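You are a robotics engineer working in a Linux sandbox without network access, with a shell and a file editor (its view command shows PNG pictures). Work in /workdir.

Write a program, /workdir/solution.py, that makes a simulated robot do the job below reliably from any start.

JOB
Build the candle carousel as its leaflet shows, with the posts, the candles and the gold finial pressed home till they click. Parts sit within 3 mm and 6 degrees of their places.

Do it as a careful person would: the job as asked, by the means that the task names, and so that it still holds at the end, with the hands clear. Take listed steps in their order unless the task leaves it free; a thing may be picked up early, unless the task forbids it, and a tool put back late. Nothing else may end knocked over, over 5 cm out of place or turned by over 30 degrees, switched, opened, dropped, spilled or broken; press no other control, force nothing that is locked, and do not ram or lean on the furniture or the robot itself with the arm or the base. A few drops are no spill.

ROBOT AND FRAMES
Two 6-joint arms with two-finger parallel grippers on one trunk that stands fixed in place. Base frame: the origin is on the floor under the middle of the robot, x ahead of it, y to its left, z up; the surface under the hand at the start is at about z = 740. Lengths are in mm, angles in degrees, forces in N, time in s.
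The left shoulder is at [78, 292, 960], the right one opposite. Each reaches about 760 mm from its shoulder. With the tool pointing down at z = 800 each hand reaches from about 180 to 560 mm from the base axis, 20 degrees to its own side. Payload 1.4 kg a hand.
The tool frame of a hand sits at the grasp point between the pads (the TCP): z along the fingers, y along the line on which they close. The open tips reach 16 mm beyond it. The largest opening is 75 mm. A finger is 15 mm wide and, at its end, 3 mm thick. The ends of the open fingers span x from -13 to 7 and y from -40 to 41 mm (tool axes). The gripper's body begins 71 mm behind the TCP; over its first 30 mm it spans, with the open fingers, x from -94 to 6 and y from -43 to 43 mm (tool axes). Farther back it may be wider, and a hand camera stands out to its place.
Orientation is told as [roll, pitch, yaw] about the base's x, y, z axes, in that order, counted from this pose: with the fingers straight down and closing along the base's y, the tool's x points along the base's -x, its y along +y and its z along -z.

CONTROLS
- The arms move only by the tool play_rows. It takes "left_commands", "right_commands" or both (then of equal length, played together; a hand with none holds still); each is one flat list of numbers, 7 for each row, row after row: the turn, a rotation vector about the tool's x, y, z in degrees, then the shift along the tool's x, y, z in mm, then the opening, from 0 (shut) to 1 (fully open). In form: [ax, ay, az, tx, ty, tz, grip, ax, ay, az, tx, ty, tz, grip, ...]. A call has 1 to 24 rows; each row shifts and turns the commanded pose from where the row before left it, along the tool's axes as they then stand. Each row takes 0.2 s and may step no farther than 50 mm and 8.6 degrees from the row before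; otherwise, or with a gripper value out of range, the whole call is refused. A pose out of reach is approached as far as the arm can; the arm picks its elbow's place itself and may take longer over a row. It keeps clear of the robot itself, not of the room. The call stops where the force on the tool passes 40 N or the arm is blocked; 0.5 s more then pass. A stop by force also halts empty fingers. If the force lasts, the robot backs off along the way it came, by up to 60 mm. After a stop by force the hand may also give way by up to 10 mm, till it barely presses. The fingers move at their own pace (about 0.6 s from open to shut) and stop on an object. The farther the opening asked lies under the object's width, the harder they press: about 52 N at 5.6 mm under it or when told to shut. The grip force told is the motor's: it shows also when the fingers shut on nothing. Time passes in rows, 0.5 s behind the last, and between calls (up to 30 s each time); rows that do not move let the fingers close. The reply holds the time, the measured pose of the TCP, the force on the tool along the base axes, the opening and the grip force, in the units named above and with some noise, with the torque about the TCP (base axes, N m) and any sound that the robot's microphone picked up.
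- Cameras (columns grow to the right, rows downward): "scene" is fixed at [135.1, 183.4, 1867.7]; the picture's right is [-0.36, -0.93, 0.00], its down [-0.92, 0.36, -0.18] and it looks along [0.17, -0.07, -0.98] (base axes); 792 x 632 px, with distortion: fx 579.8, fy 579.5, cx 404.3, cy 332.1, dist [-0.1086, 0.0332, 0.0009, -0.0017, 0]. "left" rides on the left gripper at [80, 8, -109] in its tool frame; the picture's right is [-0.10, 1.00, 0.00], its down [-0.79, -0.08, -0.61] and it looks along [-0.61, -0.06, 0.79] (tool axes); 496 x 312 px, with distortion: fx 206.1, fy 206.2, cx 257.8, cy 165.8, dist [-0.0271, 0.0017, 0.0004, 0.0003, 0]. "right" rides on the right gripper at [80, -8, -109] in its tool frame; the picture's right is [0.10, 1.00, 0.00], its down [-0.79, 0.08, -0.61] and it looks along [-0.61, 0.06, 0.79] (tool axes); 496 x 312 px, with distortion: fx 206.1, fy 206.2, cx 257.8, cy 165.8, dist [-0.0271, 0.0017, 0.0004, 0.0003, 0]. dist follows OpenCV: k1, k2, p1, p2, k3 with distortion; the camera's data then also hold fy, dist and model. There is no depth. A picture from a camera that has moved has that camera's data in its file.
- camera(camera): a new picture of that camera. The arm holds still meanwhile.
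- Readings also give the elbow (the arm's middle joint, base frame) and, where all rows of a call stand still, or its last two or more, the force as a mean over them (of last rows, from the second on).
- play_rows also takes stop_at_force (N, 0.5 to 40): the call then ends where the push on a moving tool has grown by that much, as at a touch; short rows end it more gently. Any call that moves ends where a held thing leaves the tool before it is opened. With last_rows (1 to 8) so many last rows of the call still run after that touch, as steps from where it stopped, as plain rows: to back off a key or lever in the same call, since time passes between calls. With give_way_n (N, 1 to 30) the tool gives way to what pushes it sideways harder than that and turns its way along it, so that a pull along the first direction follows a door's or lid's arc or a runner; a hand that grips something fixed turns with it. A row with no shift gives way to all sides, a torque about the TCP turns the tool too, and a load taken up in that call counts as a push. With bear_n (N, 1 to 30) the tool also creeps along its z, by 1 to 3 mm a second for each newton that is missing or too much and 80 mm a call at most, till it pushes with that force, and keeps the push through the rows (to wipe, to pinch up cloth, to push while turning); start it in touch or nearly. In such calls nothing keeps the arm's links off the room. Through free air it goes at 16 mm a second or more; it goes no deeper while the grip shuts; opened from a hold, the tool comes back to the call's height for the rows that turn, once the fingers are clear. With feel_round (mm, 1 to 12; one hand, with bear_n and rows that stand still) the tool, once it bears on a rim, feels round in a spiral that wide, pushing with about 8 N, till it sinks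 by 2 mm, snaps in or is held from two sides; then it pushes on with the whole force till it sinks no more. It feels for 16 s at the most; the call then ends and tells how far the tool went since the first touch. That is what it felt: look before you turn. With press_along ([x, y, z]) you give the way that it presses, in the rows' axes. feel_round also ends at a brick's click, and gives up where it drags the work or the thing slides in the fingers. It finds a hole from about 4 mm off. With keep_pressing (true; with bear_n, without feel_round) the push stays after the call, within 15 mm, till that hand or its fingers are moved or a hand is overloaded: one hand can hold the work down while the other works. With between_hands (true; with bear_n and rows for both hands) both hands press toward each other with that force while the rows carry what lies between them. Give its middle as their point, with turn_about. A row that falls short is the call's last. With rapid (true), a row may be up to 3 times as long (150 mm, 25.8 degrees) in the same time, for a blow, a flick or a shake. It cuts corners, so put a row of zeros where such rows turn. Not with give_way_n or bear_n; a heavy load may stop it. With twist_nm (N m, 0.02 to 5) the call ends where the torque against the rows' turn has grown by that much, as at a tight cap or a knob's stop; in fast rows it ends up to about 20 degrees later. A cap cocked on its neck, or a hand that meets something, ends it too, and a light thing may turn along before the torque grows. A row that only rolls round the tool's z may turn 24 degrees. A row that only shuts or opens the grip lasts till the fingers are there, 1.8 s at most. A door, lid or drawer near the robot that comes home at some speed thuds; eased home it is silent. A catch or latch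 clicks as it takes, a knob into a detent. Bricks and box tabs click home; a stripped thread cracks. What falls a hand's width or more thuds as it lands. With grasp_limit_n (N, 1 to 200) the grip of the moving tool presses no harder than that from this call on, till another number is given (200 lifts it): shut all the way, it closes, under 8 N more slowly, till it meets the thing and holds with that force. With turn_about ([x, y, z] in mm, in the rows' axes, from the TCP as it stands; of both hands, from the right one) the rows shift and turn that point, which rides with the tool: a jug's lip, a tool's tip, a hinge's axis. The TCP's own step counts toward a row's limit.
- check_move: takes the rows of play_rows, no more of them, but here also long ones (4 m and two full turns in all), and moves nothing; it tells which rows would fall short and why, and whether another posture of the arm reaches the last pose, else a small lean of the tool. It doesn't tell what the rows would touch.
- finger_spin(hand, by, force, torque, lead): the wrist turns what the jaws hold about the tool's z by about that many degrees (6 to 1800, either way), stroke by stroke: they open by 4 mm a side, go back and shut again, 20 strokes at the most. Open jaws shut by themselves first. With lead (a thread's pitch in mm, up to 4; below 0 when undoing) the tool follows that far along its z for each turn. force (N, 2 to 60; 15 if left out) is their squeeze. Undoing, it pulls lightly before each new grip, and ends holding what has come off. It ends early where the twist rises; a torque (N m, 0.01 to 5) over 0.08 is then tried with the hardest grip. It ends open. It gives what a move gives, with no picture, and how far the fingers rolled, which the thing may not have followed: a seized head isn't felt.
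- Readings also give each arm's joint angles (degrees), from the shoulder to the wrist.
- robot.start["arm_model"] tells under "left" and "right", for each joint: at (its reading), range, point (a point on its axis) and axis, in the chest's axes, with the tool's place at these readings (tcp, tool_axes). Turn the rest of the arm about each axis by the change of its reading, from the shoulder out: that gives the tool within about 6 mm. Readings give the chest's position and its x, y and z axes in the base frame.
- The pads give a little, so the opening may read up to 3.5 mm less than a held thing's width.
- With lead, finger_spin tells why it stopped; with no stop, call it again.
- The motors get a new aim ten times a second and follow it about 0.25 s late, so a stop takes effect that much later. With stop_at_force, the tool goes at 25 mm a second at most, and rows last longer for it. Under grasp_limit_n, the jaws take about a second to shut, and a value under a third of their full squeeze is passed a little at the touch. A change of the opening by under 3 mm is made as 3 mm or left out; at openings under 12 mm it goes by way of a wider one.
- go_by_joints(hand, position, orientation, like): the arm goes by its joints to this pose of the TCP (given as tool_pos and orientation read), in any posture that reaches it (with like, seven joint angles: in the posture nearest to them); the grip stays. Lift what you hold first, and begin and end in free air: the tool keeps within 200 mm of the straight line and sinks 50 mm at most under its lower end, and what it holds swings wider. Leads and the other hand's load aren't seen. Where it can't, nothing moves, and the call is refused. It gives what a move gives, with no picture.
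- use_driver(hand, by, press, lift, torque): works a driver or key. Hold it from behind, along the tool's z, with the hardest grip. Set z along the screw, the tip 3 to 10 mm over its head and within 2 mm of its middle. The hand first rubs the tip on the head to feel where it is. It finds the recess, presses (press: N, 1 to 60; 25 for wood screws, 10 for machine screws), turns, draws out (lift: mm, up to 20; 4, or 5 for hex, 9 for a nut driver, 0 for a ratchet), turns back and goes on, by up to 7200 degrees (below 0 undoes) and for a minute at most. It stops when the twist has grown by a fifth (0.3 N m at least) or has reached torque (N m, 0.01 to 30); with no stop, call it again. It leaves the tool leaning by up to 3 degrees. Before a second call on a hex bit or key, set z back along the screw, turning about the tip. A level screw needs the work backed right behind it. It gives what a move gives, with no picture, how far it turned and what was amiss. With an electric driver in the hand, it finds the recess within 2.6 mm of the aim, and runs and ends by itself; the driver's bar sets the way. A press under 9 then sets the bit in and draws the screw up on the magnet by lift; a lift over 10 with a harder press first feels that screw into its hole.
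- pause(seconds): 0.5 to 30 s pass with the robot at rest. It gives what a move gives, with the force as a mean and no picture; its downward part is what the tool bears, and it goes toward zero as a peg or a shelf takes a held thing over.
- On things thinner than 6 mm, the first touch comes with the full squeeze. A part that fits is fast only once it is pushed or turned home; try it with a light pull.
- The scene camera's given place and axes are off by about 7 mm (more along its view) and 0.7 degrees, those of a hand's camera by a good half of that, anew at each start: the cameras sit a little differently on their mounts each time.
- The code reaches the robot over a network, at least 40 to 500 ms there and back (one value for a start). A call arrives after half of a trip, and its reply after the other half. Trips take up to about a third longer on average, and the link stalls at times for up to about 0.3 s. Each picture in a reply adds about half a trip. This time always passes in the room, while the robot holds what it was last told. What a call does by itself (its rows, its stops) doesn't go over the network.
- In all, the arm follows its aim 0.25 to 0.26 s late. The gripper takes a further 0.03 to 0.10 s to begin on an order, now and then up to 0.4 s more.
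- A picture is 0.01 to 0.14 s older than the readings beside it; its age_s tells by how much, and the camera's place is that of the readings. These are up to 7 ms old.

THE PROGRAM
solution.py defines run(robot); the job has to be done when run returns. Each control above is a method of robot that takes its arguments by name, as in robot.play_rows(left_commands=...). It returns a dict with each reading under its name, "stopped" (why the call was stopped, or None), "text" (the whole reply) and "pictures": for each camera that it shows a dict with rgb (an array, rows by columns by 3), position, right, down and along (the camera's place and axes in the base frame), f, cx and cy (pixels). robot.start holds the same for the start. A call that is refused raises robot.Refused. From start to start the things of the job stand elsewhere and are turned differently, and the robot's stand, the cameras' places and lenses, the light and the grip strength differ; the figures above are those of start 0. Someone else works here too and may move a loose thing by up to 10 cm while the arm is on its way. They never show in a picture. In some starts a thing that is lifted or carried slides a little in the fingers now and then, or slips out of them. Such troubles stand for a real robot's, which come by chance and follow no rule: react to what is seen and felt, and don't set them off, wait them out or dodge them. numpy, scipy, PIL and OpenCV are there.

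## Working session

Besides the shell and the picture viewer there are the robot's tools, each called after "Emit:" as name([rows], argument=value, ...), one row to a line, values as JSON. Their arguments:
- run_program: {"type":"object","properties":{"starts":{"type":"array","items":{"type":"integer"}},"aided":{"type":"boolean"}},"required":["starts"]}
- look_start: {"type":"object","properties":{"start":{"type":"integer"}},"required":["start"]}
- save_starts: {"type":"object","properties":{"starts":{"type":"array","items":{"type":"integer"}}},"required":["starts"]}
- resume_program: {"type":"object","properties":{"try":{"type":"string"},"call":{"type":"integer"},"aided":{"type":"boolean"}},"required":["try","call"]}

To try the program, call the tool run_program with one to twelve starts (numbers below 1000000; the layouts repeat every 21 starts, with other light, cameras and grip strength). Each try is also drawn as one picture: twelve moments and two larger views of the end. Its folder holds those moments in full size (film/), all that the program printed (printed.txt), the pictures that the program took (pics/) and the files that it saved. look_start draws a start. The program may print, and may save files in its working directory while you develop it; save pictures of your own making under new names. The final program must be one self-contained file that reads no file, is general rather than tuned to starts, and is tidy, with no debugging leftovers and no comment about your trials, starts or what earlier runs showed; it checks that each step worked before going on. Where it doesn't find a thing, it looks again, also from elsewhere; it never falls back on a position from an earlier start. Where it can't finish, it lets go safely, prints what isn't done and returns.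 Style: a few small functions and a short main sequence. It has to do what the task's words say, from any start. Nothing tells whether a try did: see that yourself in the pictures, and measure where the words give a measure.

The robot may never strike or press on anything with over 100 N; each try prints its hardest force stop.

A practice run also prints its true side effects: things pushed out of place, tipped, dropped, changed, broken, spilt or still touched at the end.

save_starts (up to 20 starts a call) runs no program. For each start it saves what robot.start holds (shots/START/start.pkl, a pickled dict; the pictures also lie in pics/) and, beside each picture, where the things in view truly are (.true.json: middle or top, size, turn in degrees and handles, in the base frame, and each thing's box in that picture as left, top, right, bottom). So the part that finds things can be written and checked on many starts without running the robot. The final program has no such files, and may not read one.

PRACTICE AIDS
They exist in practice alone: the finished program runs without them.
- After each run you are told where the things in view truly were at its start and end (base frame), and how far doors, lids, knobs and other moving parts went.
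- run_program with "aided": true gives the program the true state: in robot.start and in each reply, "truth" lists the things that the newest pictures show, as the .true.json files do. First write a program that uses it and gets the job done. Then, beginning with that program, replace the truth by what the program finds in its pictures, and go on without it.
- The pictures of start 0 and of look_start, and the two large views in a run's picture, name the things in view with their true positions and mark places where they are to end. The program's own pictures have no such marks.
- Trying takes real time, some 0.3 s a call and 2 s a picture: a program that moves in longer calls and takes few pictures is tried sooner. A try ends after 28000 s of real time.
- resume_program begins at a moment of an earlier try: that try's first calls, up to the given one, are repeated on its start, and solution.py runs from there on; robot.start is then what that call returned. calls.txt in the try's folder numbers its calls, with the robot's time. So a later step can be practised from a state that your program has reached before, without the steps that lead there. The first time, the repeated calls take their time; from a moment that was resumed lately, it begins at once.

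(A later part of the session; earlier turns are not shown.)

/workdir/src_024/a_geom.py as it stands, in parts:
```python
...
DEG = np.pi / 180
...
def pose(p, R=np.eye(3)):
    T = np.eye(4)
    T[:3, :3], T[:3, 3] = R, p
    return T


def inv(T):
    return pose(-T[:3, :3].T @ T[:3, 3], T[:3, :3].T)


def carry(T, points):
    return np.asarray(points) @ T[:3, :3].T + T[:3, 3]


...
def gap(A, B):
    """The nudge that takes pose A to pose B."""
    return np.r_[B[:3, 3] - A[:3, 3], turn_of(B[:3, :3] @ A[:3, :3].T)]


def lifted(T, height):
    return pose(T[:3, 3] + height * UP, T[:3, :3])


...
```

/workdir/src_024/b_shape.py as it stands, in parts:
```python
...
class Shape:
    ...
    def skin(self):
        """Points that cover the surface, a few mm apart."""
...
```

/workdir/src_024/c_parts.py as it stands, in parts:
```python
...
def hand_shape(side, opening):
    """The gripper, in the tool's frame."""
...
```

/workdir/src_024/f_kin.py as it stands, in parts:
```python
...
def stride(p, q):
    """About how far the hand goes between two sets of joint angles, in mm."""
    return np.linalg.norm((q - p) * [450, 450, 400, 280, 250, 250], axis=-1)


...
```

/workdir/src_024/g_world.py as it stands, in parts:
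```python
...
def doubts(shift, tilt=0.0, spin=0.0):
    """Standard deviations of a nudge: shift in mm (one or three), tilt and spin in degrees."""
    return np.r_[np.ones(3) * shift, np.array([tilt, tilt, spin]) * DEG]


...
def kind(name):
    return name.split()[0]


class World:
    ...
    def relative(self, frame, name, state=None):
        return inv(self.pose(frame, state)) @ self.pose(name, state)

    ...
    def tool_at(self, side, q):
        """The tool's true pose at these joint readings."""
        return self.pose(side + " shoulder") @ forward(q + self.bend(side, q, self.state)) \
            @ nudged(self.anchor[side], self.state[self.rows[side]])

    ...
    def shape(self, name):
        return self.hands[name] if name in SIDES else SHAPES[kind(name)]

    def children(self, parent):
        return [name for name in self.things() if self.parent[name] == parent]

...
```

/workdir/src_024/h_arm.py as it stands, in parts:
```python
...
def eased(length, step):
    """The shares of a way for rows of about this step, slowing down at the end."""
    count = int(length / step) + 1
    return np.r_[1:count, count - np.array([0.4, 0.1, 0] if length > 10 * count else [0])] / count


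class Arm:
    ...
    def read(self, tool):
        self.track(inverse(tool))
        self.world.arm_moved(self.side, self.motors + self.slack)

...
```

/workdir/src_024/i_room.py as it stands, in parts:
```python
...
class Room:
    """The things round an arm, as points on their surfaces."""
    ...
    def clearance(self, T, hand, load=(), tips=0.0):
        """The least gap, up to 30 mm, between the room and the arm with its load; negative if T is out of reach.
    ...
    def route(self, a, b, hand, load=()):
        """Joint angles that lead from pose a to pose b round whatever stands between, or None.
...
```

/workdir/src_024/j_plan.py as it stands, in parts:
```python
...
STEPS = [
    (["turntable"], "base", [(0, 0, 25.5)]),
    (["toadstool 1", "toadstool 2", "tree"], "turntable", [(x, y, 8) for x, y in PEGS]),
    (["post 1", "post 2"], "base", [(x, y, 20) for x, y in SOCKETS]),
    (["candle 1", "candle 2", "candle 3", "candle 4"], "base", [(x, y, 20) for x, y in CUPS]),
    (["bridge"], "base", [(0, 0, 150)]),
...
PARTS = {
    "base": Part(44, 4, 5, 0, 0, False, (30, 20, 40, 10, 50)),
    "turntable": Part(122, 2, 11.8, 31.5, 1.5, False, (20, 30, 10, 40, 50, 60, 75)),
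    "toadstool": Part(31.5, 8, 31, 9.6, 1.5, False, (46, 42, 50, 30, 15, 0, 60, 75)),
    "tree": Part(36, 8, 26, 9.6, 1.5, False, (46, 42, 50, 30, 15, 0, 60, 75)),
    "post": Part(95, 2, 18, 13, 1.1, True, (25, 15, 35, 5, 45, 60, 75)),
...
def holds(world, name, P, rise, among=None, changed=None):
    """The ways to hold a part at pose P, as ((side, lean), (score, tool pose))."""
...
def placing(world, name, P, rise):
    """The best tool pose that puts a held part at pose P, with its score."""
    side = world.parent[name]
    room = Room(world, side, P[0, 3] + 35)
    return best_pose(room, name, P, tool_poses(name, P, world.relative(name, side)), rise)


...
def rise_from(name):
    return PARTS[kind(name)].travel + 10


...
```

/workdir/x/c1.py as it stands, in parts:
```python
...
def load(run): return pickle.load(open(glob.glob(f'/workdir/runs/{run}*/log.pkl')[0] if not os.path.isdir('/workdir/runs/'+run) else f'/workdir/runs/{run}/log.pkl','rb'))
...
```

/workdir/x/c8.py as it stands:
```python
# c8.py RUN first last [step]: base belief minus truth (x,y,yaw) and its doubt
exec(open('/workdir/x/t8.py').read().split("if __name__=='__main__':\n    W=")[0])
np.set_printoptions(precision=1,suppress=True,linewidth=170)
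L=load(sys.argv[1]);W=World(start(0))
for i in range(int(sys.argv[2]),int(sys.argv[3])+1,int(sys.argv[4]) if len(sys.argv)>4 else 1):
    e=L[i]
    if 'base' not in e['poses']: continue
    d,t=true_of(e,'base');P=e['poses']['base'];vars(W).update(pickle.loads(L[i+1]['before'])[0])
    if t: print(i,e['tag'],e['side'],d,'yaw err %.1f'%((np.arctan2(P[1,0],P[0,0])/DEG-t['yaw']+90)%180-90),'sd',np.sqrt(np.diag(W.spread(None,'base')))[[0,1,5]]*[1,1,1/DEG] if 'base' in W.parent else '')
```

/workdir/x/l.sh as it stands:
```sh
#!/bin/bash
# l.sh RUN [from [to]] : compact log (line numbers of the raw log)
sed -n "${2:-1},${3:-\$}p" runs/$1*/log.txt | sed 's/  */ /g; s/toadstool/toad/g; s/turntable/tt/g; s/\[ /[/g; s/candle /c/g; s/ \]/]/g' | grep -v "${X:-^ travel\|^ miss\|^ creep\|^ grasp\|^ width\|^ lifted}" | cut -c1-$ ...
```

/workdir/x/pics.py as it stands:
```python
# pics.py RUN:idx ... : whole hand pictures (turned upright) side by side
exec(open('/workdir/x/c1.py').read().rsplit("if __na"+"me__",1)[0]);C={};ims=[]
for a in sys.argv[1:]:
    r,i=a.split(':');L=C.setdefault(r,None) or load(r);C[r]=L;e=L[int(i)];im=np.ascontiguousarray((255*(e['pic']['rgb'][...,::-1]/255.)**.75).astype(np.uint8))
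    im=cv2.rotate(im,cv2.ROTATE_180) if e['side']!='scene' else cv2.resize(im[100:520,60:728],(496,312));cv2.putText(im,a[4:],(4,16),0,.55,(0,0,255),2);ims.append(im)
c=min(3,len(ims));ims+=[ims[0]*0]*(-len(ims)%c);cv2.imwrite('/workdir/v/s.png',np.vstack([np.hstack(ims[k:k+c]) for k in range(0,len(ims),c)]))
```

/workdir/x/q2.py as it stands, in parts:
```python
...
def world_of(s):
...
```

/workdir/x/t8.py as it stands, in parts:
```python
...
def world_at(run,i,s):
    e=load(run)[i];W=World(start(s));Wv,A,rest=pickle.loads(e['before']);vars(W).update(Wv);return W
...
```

```bash
cd /workdir && x/l.sh 024_start206 48 100; python3 x/c8.py 024_start206 5 16; cat x/mock.py
```

```text
 survey scene 4 base 0.93, block 0.99, fan 0.99, tt 0.63, bridge 0.99, toad 1 1.00, toad 2 0.88, tree 0.93, finial 0.79, post 1 0.53, post 2 0.36, c2 0.77, c4 0.78
 spin of base 0 0.70 next 0.19
move base [-20. 0. 0. -0. -0. -22.]
 look 5 base 0.84 7.1/0.7
 look 6 base 0.84 0.8/0.2
 dragged [8.87 2.06 1.9 0.13 -1.71 0.64] [10.0, 4.2, -3.7] 5.5
 look 7 base 0.39 0.0/0.0
tt 104 left 50 t 93.5
 look 8 tt 0.87 5.4/1.0
 look 9 tt 0.86 0.6/0.9
 look 10 tt 0.83 0.2/0.2
 in hand [-0.33 -0.4 0.36 0.11 -0.37 -0.12]
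 try tt (0, 0) 74
 look 11 tt 0.90 0.1/0.1
 look 12 base 0.34 0.0/0.0, tt 0.88 0.1/0.1
TROUBLE the base is not where it was 
 survey left 13 block 0.98, fan 0.81, post 1 0.94, post 2 0.90, c1 1.00, c2 1.00, c3 1.00, c4 1.00, tt 0.87
 survey scene 14 base 0.57, block 0.97, fan 0.97, bridge 0.99, toad 2 0.88, finial 0.69, post 1 0.64, post 2 0.61, c1 0.73, c2 0.77, c3 0.49, c4 0.67, tt 0.52
 spin of base 15 0.70 next 0.20
 try tt (0, 0) 74
 look 15 tt 0.87 0.0/0.0
 look 16 base 0.91 1.1/0.1, tt 0.87 0.0/0.0
 look 17 tt 0.88 0.0/0.0
 hover [-0.4 0.13 37.91] tilt 0.2 F [1. 0. 0.] t 150.7 
 look 18 base 0.94 0.8/0.0, tt 0.87 0.0/0.0
 look 19 base 0.96 0.5/0.0, tt 0.89 0.0/0.0
 drop [-1.45 0.22 28.58] tilt 0.3 F [-5. 4. -0.] t 159.3 
 sink [-0.81 0.25 24.31] tilt 0.1 F [-0. -0. 1.] t 161.3 
 sink [-0.38 0.53 -1.81] tilt 0.1 F [1. -1. 1.] t 164.3 
 look 20 base 0.92 0.6/0.0, tt 0.84 0.0/0.0
5 look right [-4.6 -8.   0.2] yaw err -1.4 sd [6.9 6.3 0.4]
6 look right [-4.3 -8.   0.2] yaw err -1.4 sd [5. 5. 6.]
7 look right [-3.1 -6.3  0.3] yaw err -18.0 sd [5. 5. 6.]
8 look left [-3.1 -6.3  0.3] yaw err -18.0 sd [5. 5. 6.]
9 look left [-3.1 -6.3  0.3] yaw err -18.0 sd [5. 5. 6.]
10 look left [-3.1 -6.3  0.3] yaw err -18.0 sd [5. 5. 6.]
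11 look left [-3.1 -6.3  0.3] yaw err -18.0 sd [5. 5. 6.]
12 look left [-3.1 -6.3  0.3] yaw err -18.0 sd [5. 5. 6.]
13 survey left [-3.1 -6.3  0.3] yaw err -18.0 sd [5. 5. 6.]
14 survey scene [-3.3 -7.5  0.3] yaw err -1.4 sd [4.  3.9 0.4]
15 look left [-3.3 -7.5  0.3] yaw err -1.4 sd [4.  3.9 0.4]
16 look left [-3.4 -7.4  0.4] yaw err -1.5 sd [4.  3.9 0.3]
# kinematic dry run of the whole logic with an ideal arm and an oracle for vision
exec(open('/workdir/x/q2.py').read().split("if __name__")[0])
from scipy.spatial.transform import Rotation as Rot
class Mock:
    class Refused(Exception): pass
    def __init__(s,st):
        s.start=st;s.T={x:tool_reading(st,x) for x in SIDES};s.o={x:75. for x in SIDES};s.t=0;s.last=None;s.shop=None
    def rep(s,text=''):
        r=dict(t=round(s.t,1),stopped=None,text=text)
        for x in SIDES:
            r[x+'_tool_pos']=s.T[x][:3,3]+SHOULDERS[x];r[x+'_orientation']=Rot.from_matrix(s.T[x][:3,:3]@DOWNWARD).as_euler('xyz')/DEG;r[x+'_opening']=s.o[x];r[x+'_contact_force']=0;r[x+'_grip_force']=0
        return r
    def go_by_joints(s,**k): return s.rep()
    def play_rows(s,**k):
        for x in SIDES:
            for r in np.reshape(k.get(x+'_commands',[]),(-1,7)):
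                s.T[x]=s.T[x]@pose(r[3:6],turn(r[:3]*DEG));s.t+=.2
                s.o[x]=r[6]*75 if r[6] else s.shop.wanted
        s.t+=.6;return s.rep()
LINES=[]
def log(*w): LINES.append(' '.join(map(str,w)))
FRICTION=FRICTION*1e-6;BACKLASH=BACKLASH*0
def freeze(*a): pass
def snap(*a,**k): pass
def _press(s): s.arm.clicked=True
Seating.press=_press
class B(Builder):
    def look(s,side,*n,**k): return dict.fromkeys(n,1)
    def find_hold(s,n,**k): pass
    def lose(s,n): pass
    def survey(s,side): pass
    def picture(s,side): pass
    def inspect(s,name): s.view(carry(s.world.pose(name),s.world.shape(name).middle),200)
    def reach_for(s,name,*a): s.wanted=PARTS[kind(name)].width-1;super().reach_for(name,*a)
_route=Room.route
def route(s,a,b,hand,load=()):
    r=_route(s,a,b,hand,load)
    if r is None and sys._getframe(1).f_code.co_name=='travel': log('no route',sys._getframe(2).f_code.co_name,*['%s c%.0f r%.0f q%s'%(T[:3,3].round(),s.clearance(T,hand,load),s.reserve(T)[1],(s.reserve(T)[0]/DEG).round()) for T in (a,b)])
    return r
Room.route=route
def dry(s):
    m=Mock(start(s));b=B(m);m.shop=b;W=world_of(s)
    if 'block' not in W.parent:
        W.put('block',None,pose([520,-140,740],rz(-1.5)),doubts(1))
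        for n,p in zip(('post 1','post 2','candle 1','candle 2','candle 3','candle 4'),((0,30),(60,30),(-60,-30),(0,-30),(60,-30),(-60,30))): W.put(n,'block',pose([*p,5]),doubts(.5,.5))
    for n in W.things(): b.world.put(n,W.parent[n],W.anchor[n],doubts(.3))
    for a in b.arms.values(): a.learn_lag=lambda:0
    LINES.clear();t0=time.time()
    try: b.build();b.review();b.clear_hands()
    except Exception as e:
        import traceback;LINES.append('TROUBLE '+(repr(e) if isinstance(e,RuntimeError) else traceback.format_exc()[-420:]))
    print(s,'%.0fs cpu %.0fs sim'%(time.time()-t0,m.t),'OPEN' if b.open_steps() else 'ok','|'.join(l.strip().split(' t ')[0].replace('toadstool','toad').replace('left','l').replace('right','r') for l in LINES if l.startswith(('TROUBLE','relay','move base','  spin','finial','no ','the ')) or 'v' in sys.argv and not l.startswith('   ')),flush=True)
if __name__=='__main__':
    for s in sys.argv[1:]:
        if s!='v': dry(int(s))
```

```bash
cd /workdir && cat > x/q5.py <<'E'
# how good are the seatings (best score, best pressable score) on a base at its start pose, and after moves
exec(open('/workdir/x/q2.py').read().split("if __name__")[0])
def report(W,P):
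    changed={'base':P};out=[]
    for names,parent,seats in STEPS:
        for name,seat in zip(names,sorted(seats,key=lambda seat:-carry(changed[parent],seat)[0])):
            goal=changed[parent]@pose(seat)
            if parent=='base' or name in('fan','finial'):
                ways=dict(holds(W,name,goal,rise_from(name)+12*(name=='bridge'),None,changed))
                best=max([v[0] for v in ways.values()],default=0)
                pr=max([v[0] for k,v in ways.items() if 5<=k[1]<=42],default=0)
                out.append(f'{name[:2]}{best:.0f}'+(f'/{pr:.0f}' if kind(name) in('post','candle') else ''))
            changed[name]=goal
    return ' '.join(out)
if __name__=='__main__':
  for s in map(int,sys.argv[1:]):
    W=world_of(s);P=W.pose('base')
    print(s,P[:2,3].round(),'%.0f'%(np.arctan2(P[1,0],P[0,0])/DEG),report(W,P),flush=True)
E
(python3 x/q5.py 0 1 2 3 4 5 6 7 8 9 10 > /tmp/a.txt &) ; python3 x/q5.py 11 12 13 14 15 16 17 18 19 20 > /tmp/b.txt; sleep 5; cat /tmp/a.txt /tmp/b.txt
```

```text
0 [457. 194.] -178 tu69 po69/69 po69/69 ca69/69 ca69/69 ca69/69 ca69/69 br69 fa57 fi69
1 [507. 104.] -86 tu69 po69/69 po69/69 ca63/61 ca69/69 ca69/69 ca69/69 br60 fa58 fi69
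2 [489.  36.] -93 tu69 po69/69 po69/69 ca67/67 ca68/68 ca69/69 ca69/69 br63 fa59 fi69
3 [451.  -2.] -87 tu69 po69/69 po69/69 ca69/69 ca69/69 ca69/69 ca69/69 br66 fa58 fi69
4 [494.  31.] 92 tu69 po69/69 po69/69 ca66/66 ca66/66 ca69/69 ca69/69 br65 fa57 fi69
5 [457.   0.] 112 tu69 po69/69 po69/69 ca68/68 ca69/69 ca69/69 ca69/69 br68 fa57 fi69
6 [465. -50.] -90 tu69 po69/69 po69/69 ca69/69 ca66/66 ca69/69 ca69/69 br66 fa58 fi69
7 [483.  99.] -96 tu69 po69/69 po69/69 ca69/69 ca67/67 ca69/69 ca69/69 br47 fa58 fi69
8 [499. 221.] -82 tu69 po69/69 po69/69 ca68/68 ca69/69 ca69/69 ca69/69 br49 fa59 fi69
9 [465. -50.] -90 tu69 po69/69 po69/69 ca69/69 ca66/66 ca69/69 ca69/69 br66 fa58 fi69
10 [489.  42.] -104 tu69 po69/69 po69/69 ca67/67 ca67/67 ca69/69 ca69/69 br67 fa60 fi69
11 [463.  62.] -92 tu69 po69/69 po69/69 ca69/69 ca68/68 ca69/69 ca69/69 br66 fa59 fi69
12 [460. 135.] -83 tu69 po69/69 po69/69 ca69/69 ca69/69 ca69/69 ca69/69 br64 fa59 fi69
13 [495.  21.] -72 tu69 po69/69 po69/69 ca67/67 ca69/69 ca69/69 ca69/69 br67 fa58 fi69
14 [456.  72.] 95 tu69 po69/69 po69/69 ca68/68 ca69/69 ca69/69 ca69/69 br65 fa58 fi69
15 [530.  78.] -101 tu69 po69/69 po69/69 ca63/63 ca66/60 ca69/69 ca69/69 br0 fa59 fi69
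16 [540.  27.] 96 tu69 po69/69 po69/69 ca0/0 ca64/59 ca69/69 ca69/69 br0 fa57 fi69
17 [560. -60.] 89 tu69 po69/69 po69/69 ca49/0 ca0/0 ca69/69 ca69/69 br0 fa59 fi69
18 [480.  42.] -88 tu69 po69/69 po69/69 ca68/68 ca69/69 ca69/69 ca69/69 br65 fa57 fi69
19 [453. 197.] -88 tu69 po69/69 po69/69 ca69/69 ca69/69 ca69/69 ca69/69 br51 fa58 fi69
20 [462. 160.] -100 tu69 po69/69 po69/69 ca69/69 ca69/69 ca69/69 ca69/69 br0 fa58 fi69
```

```bash
cd /workdir && cat x/c3.py; for r in runs/02[1-4]_start*; do n=$(basename $r); o=$(python3 x/c3.py $n 12 2>/dev/null | grep -i "base\|block" | cut -c1-150); [ -n "$o" ] && echo "== $n" && echo "$o"; done
```

```text
# c3.py RUN : when did things that were not held move, according to the truth
exec(open('/workdir/x/c1.py').read().rsplit("if __na"+"me__",1)[0])
L=load(sys.argv[1]);last={}
for i,e in enumerate(L):
    held=[n for n,p in e['parents'].items() if p in SIDES and 'camera' not in n];now={}
    for t in e['truth'] or (): now.setdefault(NAMES.get(t['name']),[]).append(t)
    for k,ts in now.items():
        if k is None: continue
        for t in ts:
            old=last.get(k,[])
            if not old: continue
            o=min(old,key=lambda o:np.linalg.norm(np.subtract(o['centre'],t['centre'])));d=np.linalg.norm(np.subtract(o['centre'],t['centre']))
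            mine=any(kind(n)==k and np.linalg.norm(carry(ee['poses'][n],[0,0,MID[k]])-tt['centre'])<25 for ee,tt in((e,t),(L[i-1],o)) for n,p in ee['parents'].items() if p in SIDES and 'camera' not in n)
            if (d>float(sys.argv[2]) or k=='base' and abs(o['yaw']-t['yaw'])>1.5) and not mine and len(old)>=len(ts): print(i,e['tag'],e['side'],held,k,o['centre'],'->',t['centre'],'yaw',o['yaw'],t['yaw'],'tilt',t['tilt'])
        if len(ts)>=len(last.get(k,[])): last[k]=ts
== 021_start15
7 look left [] base [530.0, 78.0, 768.0] -> [513.0, 63.0, 768.0] yaw -101.0 -96.0 tilt 0
10 look left [] base [513.0, 63.0, 768.0] -> [498.0, 62.0, 768.0] yaw -96.0 -96.0 tilt 0
== 021_start16
7 look left [] base [540.0, 27.0, 768.0] -> [522.0, 46.0, 768.0] yaw 96.0 101.0 tilt 0
== 021_start20
8 look left [] base [462.0, 160.0, 768.0] -> [445.0, 141.0, 768.0] yaw -100.0 -96.0 tilt 0
== 021_start7
7 look left [] base [483.0, 98.0, 768.0] -> [484.0, 100.0, 768.0] yaw -96.0 -109.0 tilt 0
10 look left [] base [484.0, 100.0, 768.0] -> [482.0, 82.0, 768.0] yaw -109.0 -109.0 tilt 0
== 022_start15
7 look left [] base [530.0, 78.0, 768.0] -> [515.0, 60.0, 768.0] yaw -101.0 -97.0 tilt 0
10 look left [] base [515.0, 60.0, 768.0] -> [516.0, 39.0, 768.0] yaw -97.0 -98.0 tilt 0
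== 022_start17
7 look right [] base [560.0, -59.0, 768.0] -> [558.0, -57.0, 768.0] yaw 89.0 77.0 tilt 0
10 look right [] base [558.0, -57.0, 768.0] -> [558.0, -74.0, 768.0] yaw 77.0 78.0 tilt 0
13 look right [] base [558.0, -74.0, 768.0] -> [540.0, -76.0, 768.0] yaw 78.0 76.0 tilt 0
== 022_start29
7 look left [] base [499.0, 221.0, 768.0] -> [497.0, 201.0, 768.0] yaw -82.0 -81.0 tilt 0
== 023_start19
8 look left [] base [453.0, 197.0, 768.0] -> [437.0, 180.0, 768.0] yaw -88.0 -82.0 tilt 0
96 look right [] base [437.0, 180.0, 768.0] -> [435.0, 176.0, 768.0] yaw -82.0 -79.0 tilt 0
== 023_start28
7 look left [] base [483.0, 99.0, 768.0] -> [466.0, 81.0, 768.0] yaw -96.0 -92.0 tilt 0
== 023_start31
131 look left ['finial'] base [489.0, 42.0, 768.0] -> [503.0, 18.0, 768.0] yaw -103.0 -115.0 tilt 0
== 023_start37
7 look left [] base [540.0, 27.0, 768.0] -> [525.0, 28.0, 768.0] yaw 96.0 97.0 tilt 0
== 023_start41
7 look left [] base [462.0, 160.0, 768.0] -> [448.0, 160.0, 768.0] yaw -100.0 -98.0 tilt 0
10 look left [] base [448.0, 160.0, 768.0] -> [447.0, 139.0, 768.0] yaw -98.0 -99.0 tilt 0
== 023_start43
7 look left [] base [507.0, 104.0, 768.0] -> [496.0, 106.0, 768.0] yaw -86.0 -83.0 tilt 0
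== 024_start204
7 look left [] base [530.0, 78.0, 768.0] -> [517.0, 80.0, 768.0] yaw -101.0 -97.0 tilt 0
== 024_start205
7 look left [] base [540.0, 27.0, 768.0] -> [525.0, 27.0, 768.0] yaw 96.0 96.0 tilt 0
== 024_start206
7 look right [] base [560.0, -60.0, 768.0] -> [547.0, -59.0, 768.0] yaw 89.0 84.0 tilt 0
== 024_start208
8 look left [] base [453.0, 197.0, 768.0] -> [438.0, 181.0, 768.0] yaw -88.0 -83.0 tilt 0
== 024_start215
16 look left ['toadstool 1'] base [457.0, 0.0, 768.0] -> [452.0, -1.0, 775.0] yaw 112.0 114.0 tilt 4
17 survey left ['toadstool 1'] base [452.0, -1.0, 775.0] -> [447.0, 2.0, 771.0] yaw 114.0 118.0 tilt 2
19 look left ['toadstool 1'] base [446.0, 2.0, 771.0] -> [430.0, -18.0, 774.0] yaw 118.0 124.0 tilt 3
== 024_start217
7 look left [] base [483.0, 98.0, 768.0] -> [471.0, 99.0, 768.0] yaw -96.0 -98.0 tilt 0
== 024_start218
8 look left [] base [499.0, 221.0, 768.0] -> [499.0, 221.0, 768.0] yaw -82.0 -80.0 tilt 0
```

```bash
cd /workdir && grep -n "look 1[2-9]\|look 2[0-2]\|survey.* 1[4-9]" runs/024_start215/log.txt | cut -c1-60 | head -20; X='^ miss\|^ creep\|^ grasp' x/l.sh 024_start215 75 135
```

```text
78:   look 13 toadstool 1 0.90 3.2/0.2
80:   look 14 toadstool 1 0.89 2.1/0.2
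84:   look 15 toadstool 1 0.88 0.3/0.3
89:   look 16 base 0.34 0.0/0.0, turntable 0.26 0.0/0.0, toa
91:   survey left 17 base 0.69, block 0.94, turntable 0.79, 
92:   survey scene 18 base 0.91, block 0.99, fan 0.98, bridg
96:   look 19 base 0.36 0.0/0.0, turntable 0.08 0.0/0.0, toa
101:   look 22 toadstool 1 0.96 0.0/0.0
467:   look 121 finial 0.92 2.6/0.3
469:   look 122 finial 0.95 2.9/2.7
483:   look 127 finial 0.89 1.0/0.2
485:   look 128 finial 0.86 2.7/2.7
501:   look 133 finial 0.84 0.6/0.1
503:   look 134 finial 0.71 2.0/2.0
510:   look 135 finial 0.87 9.2/9.2
512:   look 136 finial 0.88 0.0/0.0
515:   look 137 turntable 0.82 0.7/0.0, bridge 0.61 1.0/0.0,
517:   look 138 turntable 0.80 1.4/0.0, bridge 0.61 0.5/0.0,
525:   look 139 turntable 0.79 1.0/0.0, bridge 0.57 0.2/0.0,
535:   look 140 turntable 0.88 1.3/0.0, bridge 0.72 0.7/0.0,
 survey scene 12 base 0.96, block 0.95, fan 0.96, bridge 0.94, toad 1 0.89, toad 2 0.85, tt 0.51, post 1 0.57, post 2 0.58, c1 0.77, c2 0.79, c3 0.69, c4 0.78
toad 1 111 left 46 t 119.3
 travel left 3 err [-0.48 -2.51 -1.85] t 131.3 
 look 13 toad 1 0.90 3.2/0.2
 travel left 1 err [1.71 0.25 0.75] t 135.8 
 look 14 toad 1 0.89 2.1/0.2
 width 29.0 55.1 
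 lifted 29.0 askew 0 
 look 15 toad 1 0.88 0.3/0.3
 in hand [-0.01 -0.06 0.27 -0.02 -0.9 0.02]
 try toad 1 (0, 0) 69
 travel left 2 err [8.62 4.19 4.68] t 144.6 
 spin of tt 22 0.05 next 0.03
 look 16 base 0.34 0.0/0.0, tt 0.26 0.0/0.0, toad 1 0.95 0.2/0.2
TROUBLE the base is not where it was 
 survey left 17 base 0.69, block 0.94, tt 0.79, post 1 0.89, post 2 0.91, c1 0.67, c2 1.00, c3 0.89, c4 1.00, toad 1 0.96
 survey scene 18 base 0.91, block 0.99, fan 0.98, bridge 0.99, toad 2 0.85, tt 0.56, post 1 0.50, post 2 0.54, c1 0.77, c2 0.80, c3 0.70, c4 0.78
 try toad 1 (0, 0) 69
 travel left 1 err [12.42 -1.9 11.86] t 152.7 
 spin of tt -35 0.15 next 0.14
 look 19 base 0.36 0.0/0.0, tt 0.08 0.0/0.0, toad 1 0.83 0.1/0.1
TROUBLE the base is not where it was 
 survey left 20 base 0.82, block 0.88, tt 0.82, post 1 0.91, post 2 0.88, c1 1.00, c2 1.00, c3 0.90, c4 1.00, toad 1 0.94
 survey scene 21 base 0.94, block 0.96, fan 0.97, bridge 0.96, toad 2 0.85, tt 0.65, post 1 0.50, post 2 0.54, c1 0.76, c2 0.79, c3 0.69, c4 0.78
 travel left 1 err [-1.69 0.71 -0.19] t 162.3 
 look 22 toad 1 0.96 0.0/0.0
 look 23 toad 1 0.85 1.2/0.4
 survey scene 24 base 0.90, block 0.95, fan 0.97, bridge 0.89, toad 1 0.91, toad 2 0.85, tree 0.97, finial 1.00, tt 0.64, post 1 0.47, post 2 0.49, c1 0.76, c2 0.79, c3 0
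toad 2 111 left 46 t 174.0
 travel left 1 err [0.43 -0.8 -0.18] t 180.3 
 look 25 toad 2 0.91 2.0/0.2
 travel left 1 err [-0.27 2.1 -0.44] t 184.9 
 look 26 toad 2 0.92 1.6/0.0
 width 29.3 55.1 
 lifted 29.3 askew 0 
 look 27 toad 2 0.73 0.6/0.5
 in hand [-0.27 -1.04 0.2 0.87 -0.64 -0.89]
 try toad 2 (0, 0) 69
 travel left 2 err [-0.67 -0.61 1.4] t 193.3 
 spin of tt 0 0.64 next 0.10
 look 28 base 0.83 1.5/0.1, tt 0.82 0.2/0.2, toad 2 0.91 0.3/0.3
 hover [0.79 -0.48 14.86] tilt 0.2 F [0. -0. 2.] t 197.6 
 spin of tt 0 0.59 next 0.17
 look 29 base 0.82 0.9/0.0, tt 0.81 0.1/0.1, toad 2 0.91 0.2/0.2
 look 30 base 0.82 0.4/0.0, tt 0.80 0.1/0.0, toad 2 0.87 0.1/0.1
 drop [-0.32 -0.6 7.64] tilt 0.2 F [-2. 1. 3.] t 206.2 
 sink [-0.79 0.09 1.51] tilt 0.3 F [-2. 0. 1.] t 208.2 
 sink [0.9 0.04 -0.28] tilt 0.1 F [-0. 1. 4.] t 209.8 
 look 31 base 0.77 0.3/0.0, tt 0.80 0.1/0.1, toad 2 0.63 0.0/0.0
 in [1.88 -0.54 0.26] tilt 0.3 F [0. 1. 0.] t 210.9 
 look 32 base 0.79 1.3/0.0, tt 0.85 0.1/0.0, toad 2 0.85 1.4/1.4
```

```bash
cd /workdir && python3 x/pics.py 024_start215:16 024_start215:19 024_start215:18 024_start215:28; python3 x/c1.py 024_start215 base,turntable 9 22; X='^ miss\|^ creep\|^ grasp' x/l.sh 024_start215 50 76; cat x/t8.py; sed -n 1,83p src/c_parts.py
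```

```text
9 base [6.5 0.7 0.4] [457.0, 0.0, 768.0] y112 t0 | turn [ 7.7  0.9 -1.5] [454.0, 2.0, 888.0] y-1 t0
10 base [6.5 0.6 0.4] [457.0, 0.0, 768.0] y112 t0 | turn [ 7.1  1.4 -1.4] [456.0, 0.0, 856.0] y-1 t0
11 base [6.5 0.6 0.4] [457.0, 0.0, 768.0] y112 t0 | turn [ 7.5  1.  -0.6] [456.0, 0.0, 855.0] y-1 t0
12 base [ 6.1 -0.   0.4] [457.0, 0.0, 768.0] y112 t0 | turn [ 6.3  0.7 -0.2] [456.0, 0.0, 855.0] y-1 t0
13 base [ 5.5 -2.4  0.3] [457.0, 0.0, 768.0] y112 t0 | turn [ 5.9 -1.8 -0.3] [456.0, 0.0, 855.0] y-1 t0
14 base [ 5.5 -2.3  0.3] [457.0, 0.0, 768.0] y112 t0 | turn [ 6.  -1.7 -0.3] [456.0, 0.0, 855.0] y-1 t0
15 base [ 5.5 -2.3  0.3] [457.0, 0.0, 768.0] y112 t0 | turn [ 6.  -1.7 -0.3] [456.0, 0.0, 855.0] y-1 t0
16 base [ 9.8  2.7 -6.7] [452.0, -1.0, 775.0] y114 t4 | turn [10.4 12.8 -7.3] [446.0, -9.0, 862.0] y1 t7
17 base [ 8.2  0.6 -2.2] [447.0, 2.0, 771.0] y118 t2 | turn [ 7.2 -1.  -2.3] [443.0, -3.0, 858.0] y6 t5
18 base [ 6.4  1.6 -2.2] [446.0, 2.0, 771.0] y118 t2 | turn [ 5.5 -0.5 -2.3] [443.0, -3.0, 858.0] y6 t5
19 base [10.9 25.8 -5.2] [430.0, -18.0, 774.0] y124 t3 | turn [ 8.2 26.6 -5.3] [427.0, -26.0, 861.0] y11 t6
20 base [8.8 5.3 0.8] [430.0, -16.0, 768.0] y124 t0 | turn [ 8.8  4.7 -0.2] [430.0, -18.0, 856.0] y16 t1
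21 base [5.6 0.3 0.8] [430.0, -16.0, 768.0] y124 t0 | turn [ 5.8 -0.1 -0.3] [430.0, -18.0, 856.0] y17 t1
22 base [5.5 0.8 0.8] [430.0, -16.0, 768.0] y124 t0 | turn [ 7.1 -1.   0.7] [430.0, -16.0, 855.0] y17 t0
tt 110 left 20 t 64.3
 travel right 1 err [-1.02 -0.28 -0.37] t 75.5 
 travel left 1 err [-0.5 0.23 0.67] t 82.6 
 look 5 tt 0.67 4.4/3.5
 travel left 1 err [0.15 -1.12 -2.21] t 86.9 
 look 6 tt 0.70 2.1/0.2
 width 10.8 55.0 
 lifted 10.8 askew 0 
 look 7 tt 0.74 0.7/0.7
 in hand [0.12 0.12 0.2 -0.13 -0.38 0.05]
 try tt (0, 0) 74
 travel left 1 err [-0.37 0.55 -1.63] t 99.1 
 look 8 base 0.87 4.4/0.2, tt 0.64 0.1/0.1
 hover [-1.7 -0.14 32.05] tilt 0.1 F [3. -2. 1.] t 103.4 
 look 9 base 0.88 1.0/0.1, tt 0.63 0.1/0.1
 drop [-2.89 -0.18 28.58] tilt 0.3 F [-5. 4. -2.] t 106.2 
 sink [-0.13 0.07 21.85] tilt 0.0 F [-2. 2. -1.] t 108.1 
 sink [0.05 0.28 -0.58] tilt 0.0 F [-1. -0. 1.] t 111.3 
 look 10 base 0.89 0.6/0.1, tt 0.61 0.1/0.0
 in [0.02 0.08 -0.21] tilt 0.1 F [-0. 0. -0.] t 112.5 
 spin of tt -50 0.37 next 0.19
 look 11 base 0.88 0.5/0.0, tt 0.76 0.6/0.6
 seated tt [-0.13 -0.1 -0.42 -0.04 0.35 -1.52] clicked False True
 survey scene 12 base 0.96, block 0.95, fan 0.96, bridge 0.94, toad 1 0.89, toad 2 0.85, tt 0.51, post 1 0.57, post 2 0.58, c1 0.77, c2 0.79, c3 0.69, c4 0.78
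toad 1 111 left 46 t 119.3
exec(open('/workdir/x/c1.py').read().rsplit("if __na"+"me__",1)[0]);exec(open('/workdir/x/aid.py').read())
def world_at(run,i,s):
    e=load(run)[i];W=World(start(s));Wv,A,rest=pickle.loads(e['before']);vars(W).update(Wv);return W
if __name__=='__main__':
    W=world_at('022_start22',121,22);goal=W.pose('base')@pose([0,0,150]);print(goal[:3,3],W.pose('bridge')[:3,3])
    print('seat',{k:round(v[0]) for k,v in seatings(W,'bridge',goal).items()});print('pick',{k:round(v[0]) for k,v in holds(W,'bridge',W.pose('bridge'),64)})
    for side in SIDES:
        room=Room(W,side,goal[0,3]+35,changed={'bridge':goal})
        for lean in (25,35,42,48,55):
            for T in tool_poses('bridge',goal,hold('bridge',lean)):
                q,r=room.reserve(T);q2,r2=room.reserve(lifted(T,76))
                if r>-15: print(side,lean,(q/DEG).round(),'%.0f'%r,(q2/DEG).round(),'%.0f'%r2,'clear %.1f %.1f'%(room.clearance(T,hand_shape(side,48)),room.clearance(lifted(T,64),hand_shape(side,48))))
    for i in (4,):
        W=world_at('022_start22',i,22);print(buildable(W,W.pose('base')),W.pose('base')[:3,3],{k:round(v[0]) for k,v in seatings(W,'bridge',W.pose('base')@pose([0,0,150])).items()})
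    W=world_at('022_start22',121,22);print([(s,(W.state[W.rows[s+' offsets']]/DEG).round(1)) for s in SIDES])
    W=world_at('022_start22',4,22);print([(s,(W.state[W.rows[s+' offsets']]/DEG).round(1)) for s in SIDES])


# ---------------------------------------------------------------- the parts and the gripper

def box(xs, ys, zs):
    return [(x, y, z) for x in xs for y in ys for z in zs]


def around(count, radius):
    return [(radius * np.cos(a), radius * np.sin(a)) for a in np.arange(count) * 2 * np.pi / count]


def blade(angle):
    corners = [(r, side * half, face) for r, half in ((11, 3.5), (69.9, 13)) for side in (-1, 1) for face in (-1, 1)]
    return (corners @ rx(24 * DEG).T + 7.1 * UP) @ rz(angle).T, PINE


SOCKETS = [(78, 0), (-78, 0)]
CUPS = [(58, 62), (58, -62), (-58, 62), (-58, -62)]
PEGS = around(3, 33)
SLOTS = [(x, y) for x in (-60, 0, 60) for y in (-30, 30)]

SHAPES = {
    "base": Shape(
        [(0, 0, [(102.6, 0.4, WALNUT), (106.4, 6.4, WALNUT), (106.6, 7.5, WALNUT), (104.2, 14.5, WALNUT),
                 (100.5, 20, WALNUT), (11.9, 20, PLAIN), (11.9, 24.6, BRASS), (2.5, 24.6, PLAIN), (2.5, 52, PLAIN),
                 (0, 57, PLAIN)])]
        + [(x, y, [(13.9, 20, PINE), (13.9, 33.1, PINE), (9.3, 33.1, PLAIN), (9.3, 20, PLAIN)]) for x, y in SOCKETS]
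        + [(x, y, [(10.75, 20, PLAIN), (10.75, 30.9, BRASS), (7.3, 30.9, PLAIN), (7.3, 20, PLAIN)]) for x, y in CUPS]),
    "turntable": Shape(
        [(0, 0, [(0, 0, PLAIN), (53, 0, PLAIN), (53, 2.1, RED), (53, 7.5, PINE), (8.8, 7.5, PINE), (8.8, 74.3, PINE),
                 (5.95, 74.3, PINE), (5.95, 144.7, PINE), (3.45, 144.7, BRASS), (3.45, 177, BRASS), (1.8, 178.6, BRASS),
                 (0, 178.6, PLAIN)])]
        + [(x, y, [(2.8, 7.5, PINE), (2.8, 17, PLAIN), (0, 17.2, PLAIN)]) for x, y in PEGS]),
    "toadstool": Shape([(0, 0, [(0, 0.2, PLAIN), (9, 0.2, PALE), (9, 25.85, RED), (15, 25.85, RED), (15, 35.5, RED),
                                (11, 42.5, RED), (6.1, 44.4, RED), (0, 46.1, PLAIN)])]),
    "tree": Shape([(0, 0, [(0, 0, PLAIN), (11.75, 0, WALNUT), (11.75, 13.8, GREEN), (15.25, 13.8, GREEN),
                           (15.25, 23.7, GREEN), (8.9, 30.8, GREEN), (12.9, 30.8, GREEN), (12.9, 39.9, GREEN),
                           (5.8, 46.75, GREEN), (8.95, 46.75, GREEN), (1.2, 61.5, GREEN), (0, 61.5, PLAIN)])]),
    "post": Shape([(0, 0, [(0, 0, PLAIN), (8.95, 0, PINE), (8.95, 29.85, PINE), (6.55, 35.8, PINE), (8.95, 41.75, PINE),
                           (6.55, 47.8, PINE), (8.95, 53.75, PINE), (8.95, 109.7, GREEN), (8.95, 115.8, PINE),
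                           (8.95, 129.85, PINE), (3.9, 129.85, PINE), (3.9, 145, PINE), (3, 146, PINE),
                           (0, 146, PLAIN)])]),
    "candle": Shape([(0, 0, [(0, 0.8, RED), (6.95, 0.8, RED), (6.95, 63.8, RED), (1.15, 71.3, PLAIN),
                             (0, 71.3, PLAIN)])]),
    "bridge": Shape([(x, 0, [(r, 13.6, HOLE), (0, 13.6, PLAIN)]) for x, r in ((-78, 5), (0, 7.45), (78, 5))],
                    [(box((-95.85, 95.85), (-13.95, 13.95), (0, 13.5)), GREEN)]),
    "fan": Shape([(0, 0, [(0, 0.2, RED), (14.7, 0.2, RED), (14.7, 23.7, RED), (3.6, 23.7, PLAIN), (3.6, 5, PLAIN)])],
                 [blade(k * np.pi / 4) for k in range(8)]),
    "finial": Shape([(0, 0, [(0, 10, PLAIN), (3.7, 10, PLAIN), (3.7, -0.2, BRASS), (9.3, -0.2, BRASS),
                             (9.3, 9.8, BRASS), (10.5, 13, BRASS), (10.95, 17, BRASS), (10.65, 20.5, BRASS),
                             (6.75, 24.4, BRASS), (2.9, 27.8, BRASS), (0.9, 33.7, BRASS), (0, 33.7, PLAIN)])]),
    "block": Shape(hulls=[(box((-85, 85), (-52.1, 52.1), (0, 22.4)), PINE)]),
}


@lru_cache(50)
def rod_shape(length, radius):
    return Shape([(0, 0, [(r * radius, z, PLAIN) for r, z in
                          ((0, -radius), (0.7, -0.7 * radius), (1, 0), (1, length), (0.7, length + 0.7 * radius),
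                           (0, length + radius))])])


def rod(a, b, radius):
    """The shape and the pose of a rounded rod from point a to point b."""
    return rod_shape(round(np.linalg.norm(b - a)) + 1, radius), pose(a, swing(UP, unit(b - a + 1e-6)))


@lru_cache(200)
def hand_shape(side, opening):
    """The gripper, in the tool's frame."""
    sign = 1 if side == "left" else -1
    tip = [(5.5, 0, 15), (5.5, 3, 15), (-4, 0, 14), (-4, 2, 14)]
    knee = [(5.5, 0, -14), (5.5, 6.8, -14), (-25, 0, -14), (-25, 2, -14)]
    shin = [(5.5, 0, -50), (5.5, 22.3, -50), (-51, 0, -50), (-51, 8, -50)]
    root = [(5.5, 0, -63), (5.5, 24, -54), (5.5, 25, -63), (-60, 0, -63), (-60, 10, -63)]
    hulls = [(np.array(corners) * [1, way, 1] + [0, way * opening / 2, 0], paint) for way in (-1, 1)
             for corners, paint in ((tip + knee, BLACK), (knee + shin, BLACK), (shin + root, PLAIN),
                                    (box((-94, 5.5), (0, 25), (-71, -63)), PLAIN))]
    hulls.append((box((-94, 5.5), (sign * (opening / 2 - 35), sign * opening / 2), (-76, -64)), PLAIN))
    hulls.append((box((-94, 6), (-43, 43), (-101, -74)), PLAIN))
    hulls.append((box((-75, -13), (-31, 31), (-190, -101)), PLAIN))
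    return Shape(hulls=hulls)
```

View /workdir/v/s.png

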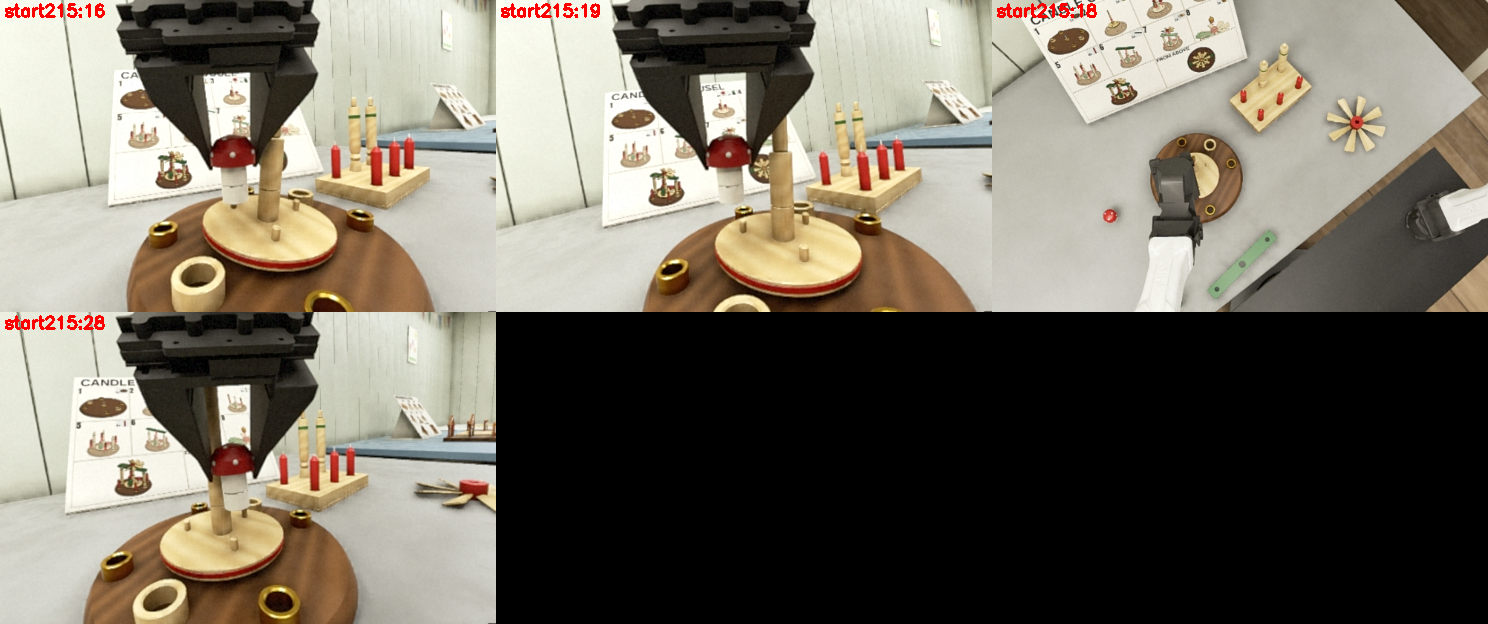

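```bash
cd /workdir && cat > x/t18.py <<'E'
exec(open('/workdir/x/t8.py').read().split("if __name__=='__main__':\n    W=")[0])
np.set_printoptions(precision=1,suppress=True,linewidth=170)
run,i,s=sys.argv[1],int(sys.argv[2]),int(sys.argv[3])
L=load(run);W=world_at(run,i,s)
e=L[i];side=e['side'];name=W.children(side)[0]
for n,P in e['poses'].items():
    if n in (side,name,'turntable','base'): print(n,P[:3,3])
seats=[np.array(s,float) for s in STEPS[1][2]]
ways=[(*placing(W,name,W.pose('turntable')@pose(seat),rise_from(name)),seat) for seat in seats]
sc,stance,seat=max(ways,key=lambda w:w[0]);print([round(w[0]) for w in ways],seat)
above=lifted(stance,PARTS[kind(name)].travel+22)
ld=carry(W.relative(side,name),W.shape(name).skin[::3]);hand=hand_shape(side,29)
room=Room(W,side,above[0,3]+35)
way=room.route(W.pose(side),above,hand,ld)
top=carry(W.pose('turntable'),[0,0,178])
print('above',above[:3,3],'reached',L[i+1]['poses'][side][:3,3],gap(above,L[i+1]['poses'][side])/doubts(1,1,1))
for p,q in zip([W.joints[side],*way],way):
    print('leg',p/DEG,q/DEG)
    for sh in eased(stride(p,q),18):
        T=W.tool_at(side,p+sh*(q-p));print('  ',T[:3,3],'clear %.1f'%room.clearance(T,hand,ld),'top in tool',carry(inv(T),top))
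E
python3 x/t18.py 024_start215 15 5; sed -n 1,400p runs/024_start215/calls.txt | awk '$0~/t=? ?1(3[89]|4[0-9])/' | cut -c1-200 | head
```

```text
base [461.9  -3.5 740. ]
turntable [461.6  -3.1 765.4]
toadstool 1 [573.1 227.6 771.7]
left [568.5 228.4 808.7]
[34, 54, 70] [-16.5 -28.6   8. ]
above [429.1  15.9 841.8] reached [442.8  26.3 846.6] [13.6 10.4  4.8  0.8 -0.8  3.8]
leg [  -7.8   38.1   16.6 -100.8   -0.6   -1.2] [ -7.8  33.4  14.8 -94.3  -0.6  -1.2]
   [568.9 228.3 820.3] clear 30.0 top in tool [ -44.  -246.1 -133.2]
   [568.9 228.3 831.9] clear 30.0 top in tool [ -35.5 -246.2 -125.2]
   [568.7 228.4 838.9] clear 30.0 top in tool [ -30.6 -246.2 -120.2]
   [568.5 228.4 842.5] clear 30.0 top in tool [ -28.1 -246.2 -117.7]
   [568.5 228.4 843.6] clear 30.0 top in tool [ -27.3 -246.2 -116.9]
leg [ -7.8  33.4  14.8 -94.3  -0.6  -1.2] [-39.6  25.2  28.6 -99.9   7.5   7.2]
   [563.1 212.4 843.6] clear 30.0 top in tool [ -32.5 -230.8 -111.3]
   [557.2 196.7 843.6] clear 30.0 top in tool [ -37.6 -215.4 -105.9]
   [550.8 181.3 843.5] clear 30.0 top in tool [ -42.6 -200.  -100.6]
   [543.9 166.2 843.5] clear 30.0 top in tool [ -47.6 -184.6  -95.5]
   [536.6 151.5 843.4] clear 30.0 top in tool [ -52.5 -169.2  -90.4]
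   [528.8 137.1 843.3] clear 30.0 top in tool [ -57.3 -153.7  -85.4]
   [520.5 123.1 843.2] clear 30.0 top in tool [ -61.9 -138.3  -80.6]
   [511.8 109.5 843.1] clear 30.0 top in tool [ -66.5 -122.9  -75.9]
   [502.7  96.3 843. ] clear 30.0 top in tool [ -71.  -107.4  -71.3]
   [493.2  83.5 842.8] clear 30.0 top in tool [-75.4 -92.  -66.8]
   [483.4  71.1 842.7] clear 30.0 top in tool [-79.7 -76.6 -62.5]
   [473.2  59.1 842.5] clear 15.4 top in tool [-83.9 -61.3 -58.2]
   [462.6  47.6 842.3] clear 7.1 top in tool [-88.  -45.9 -54.1]
   [451.7  36.6 842.2] clear 9.7 top in tool [-91.9 -30.7 -50.2]
   [440.6  26.  842. ] clear 8.3 top in tool [-95.8 -15.4 -46.3]
   [433.7  19.9 841.8] clear 8.1 top in tool [-98.   -6.3 -44.1]
   [430.3  16.9 841.8] clear 8.9 top in tool [-99.2  -1.8 -43. ]
   [429.1  15.9 841.8] clear 9.6 top in tool [-99.5  -0.2 -42.6]
```

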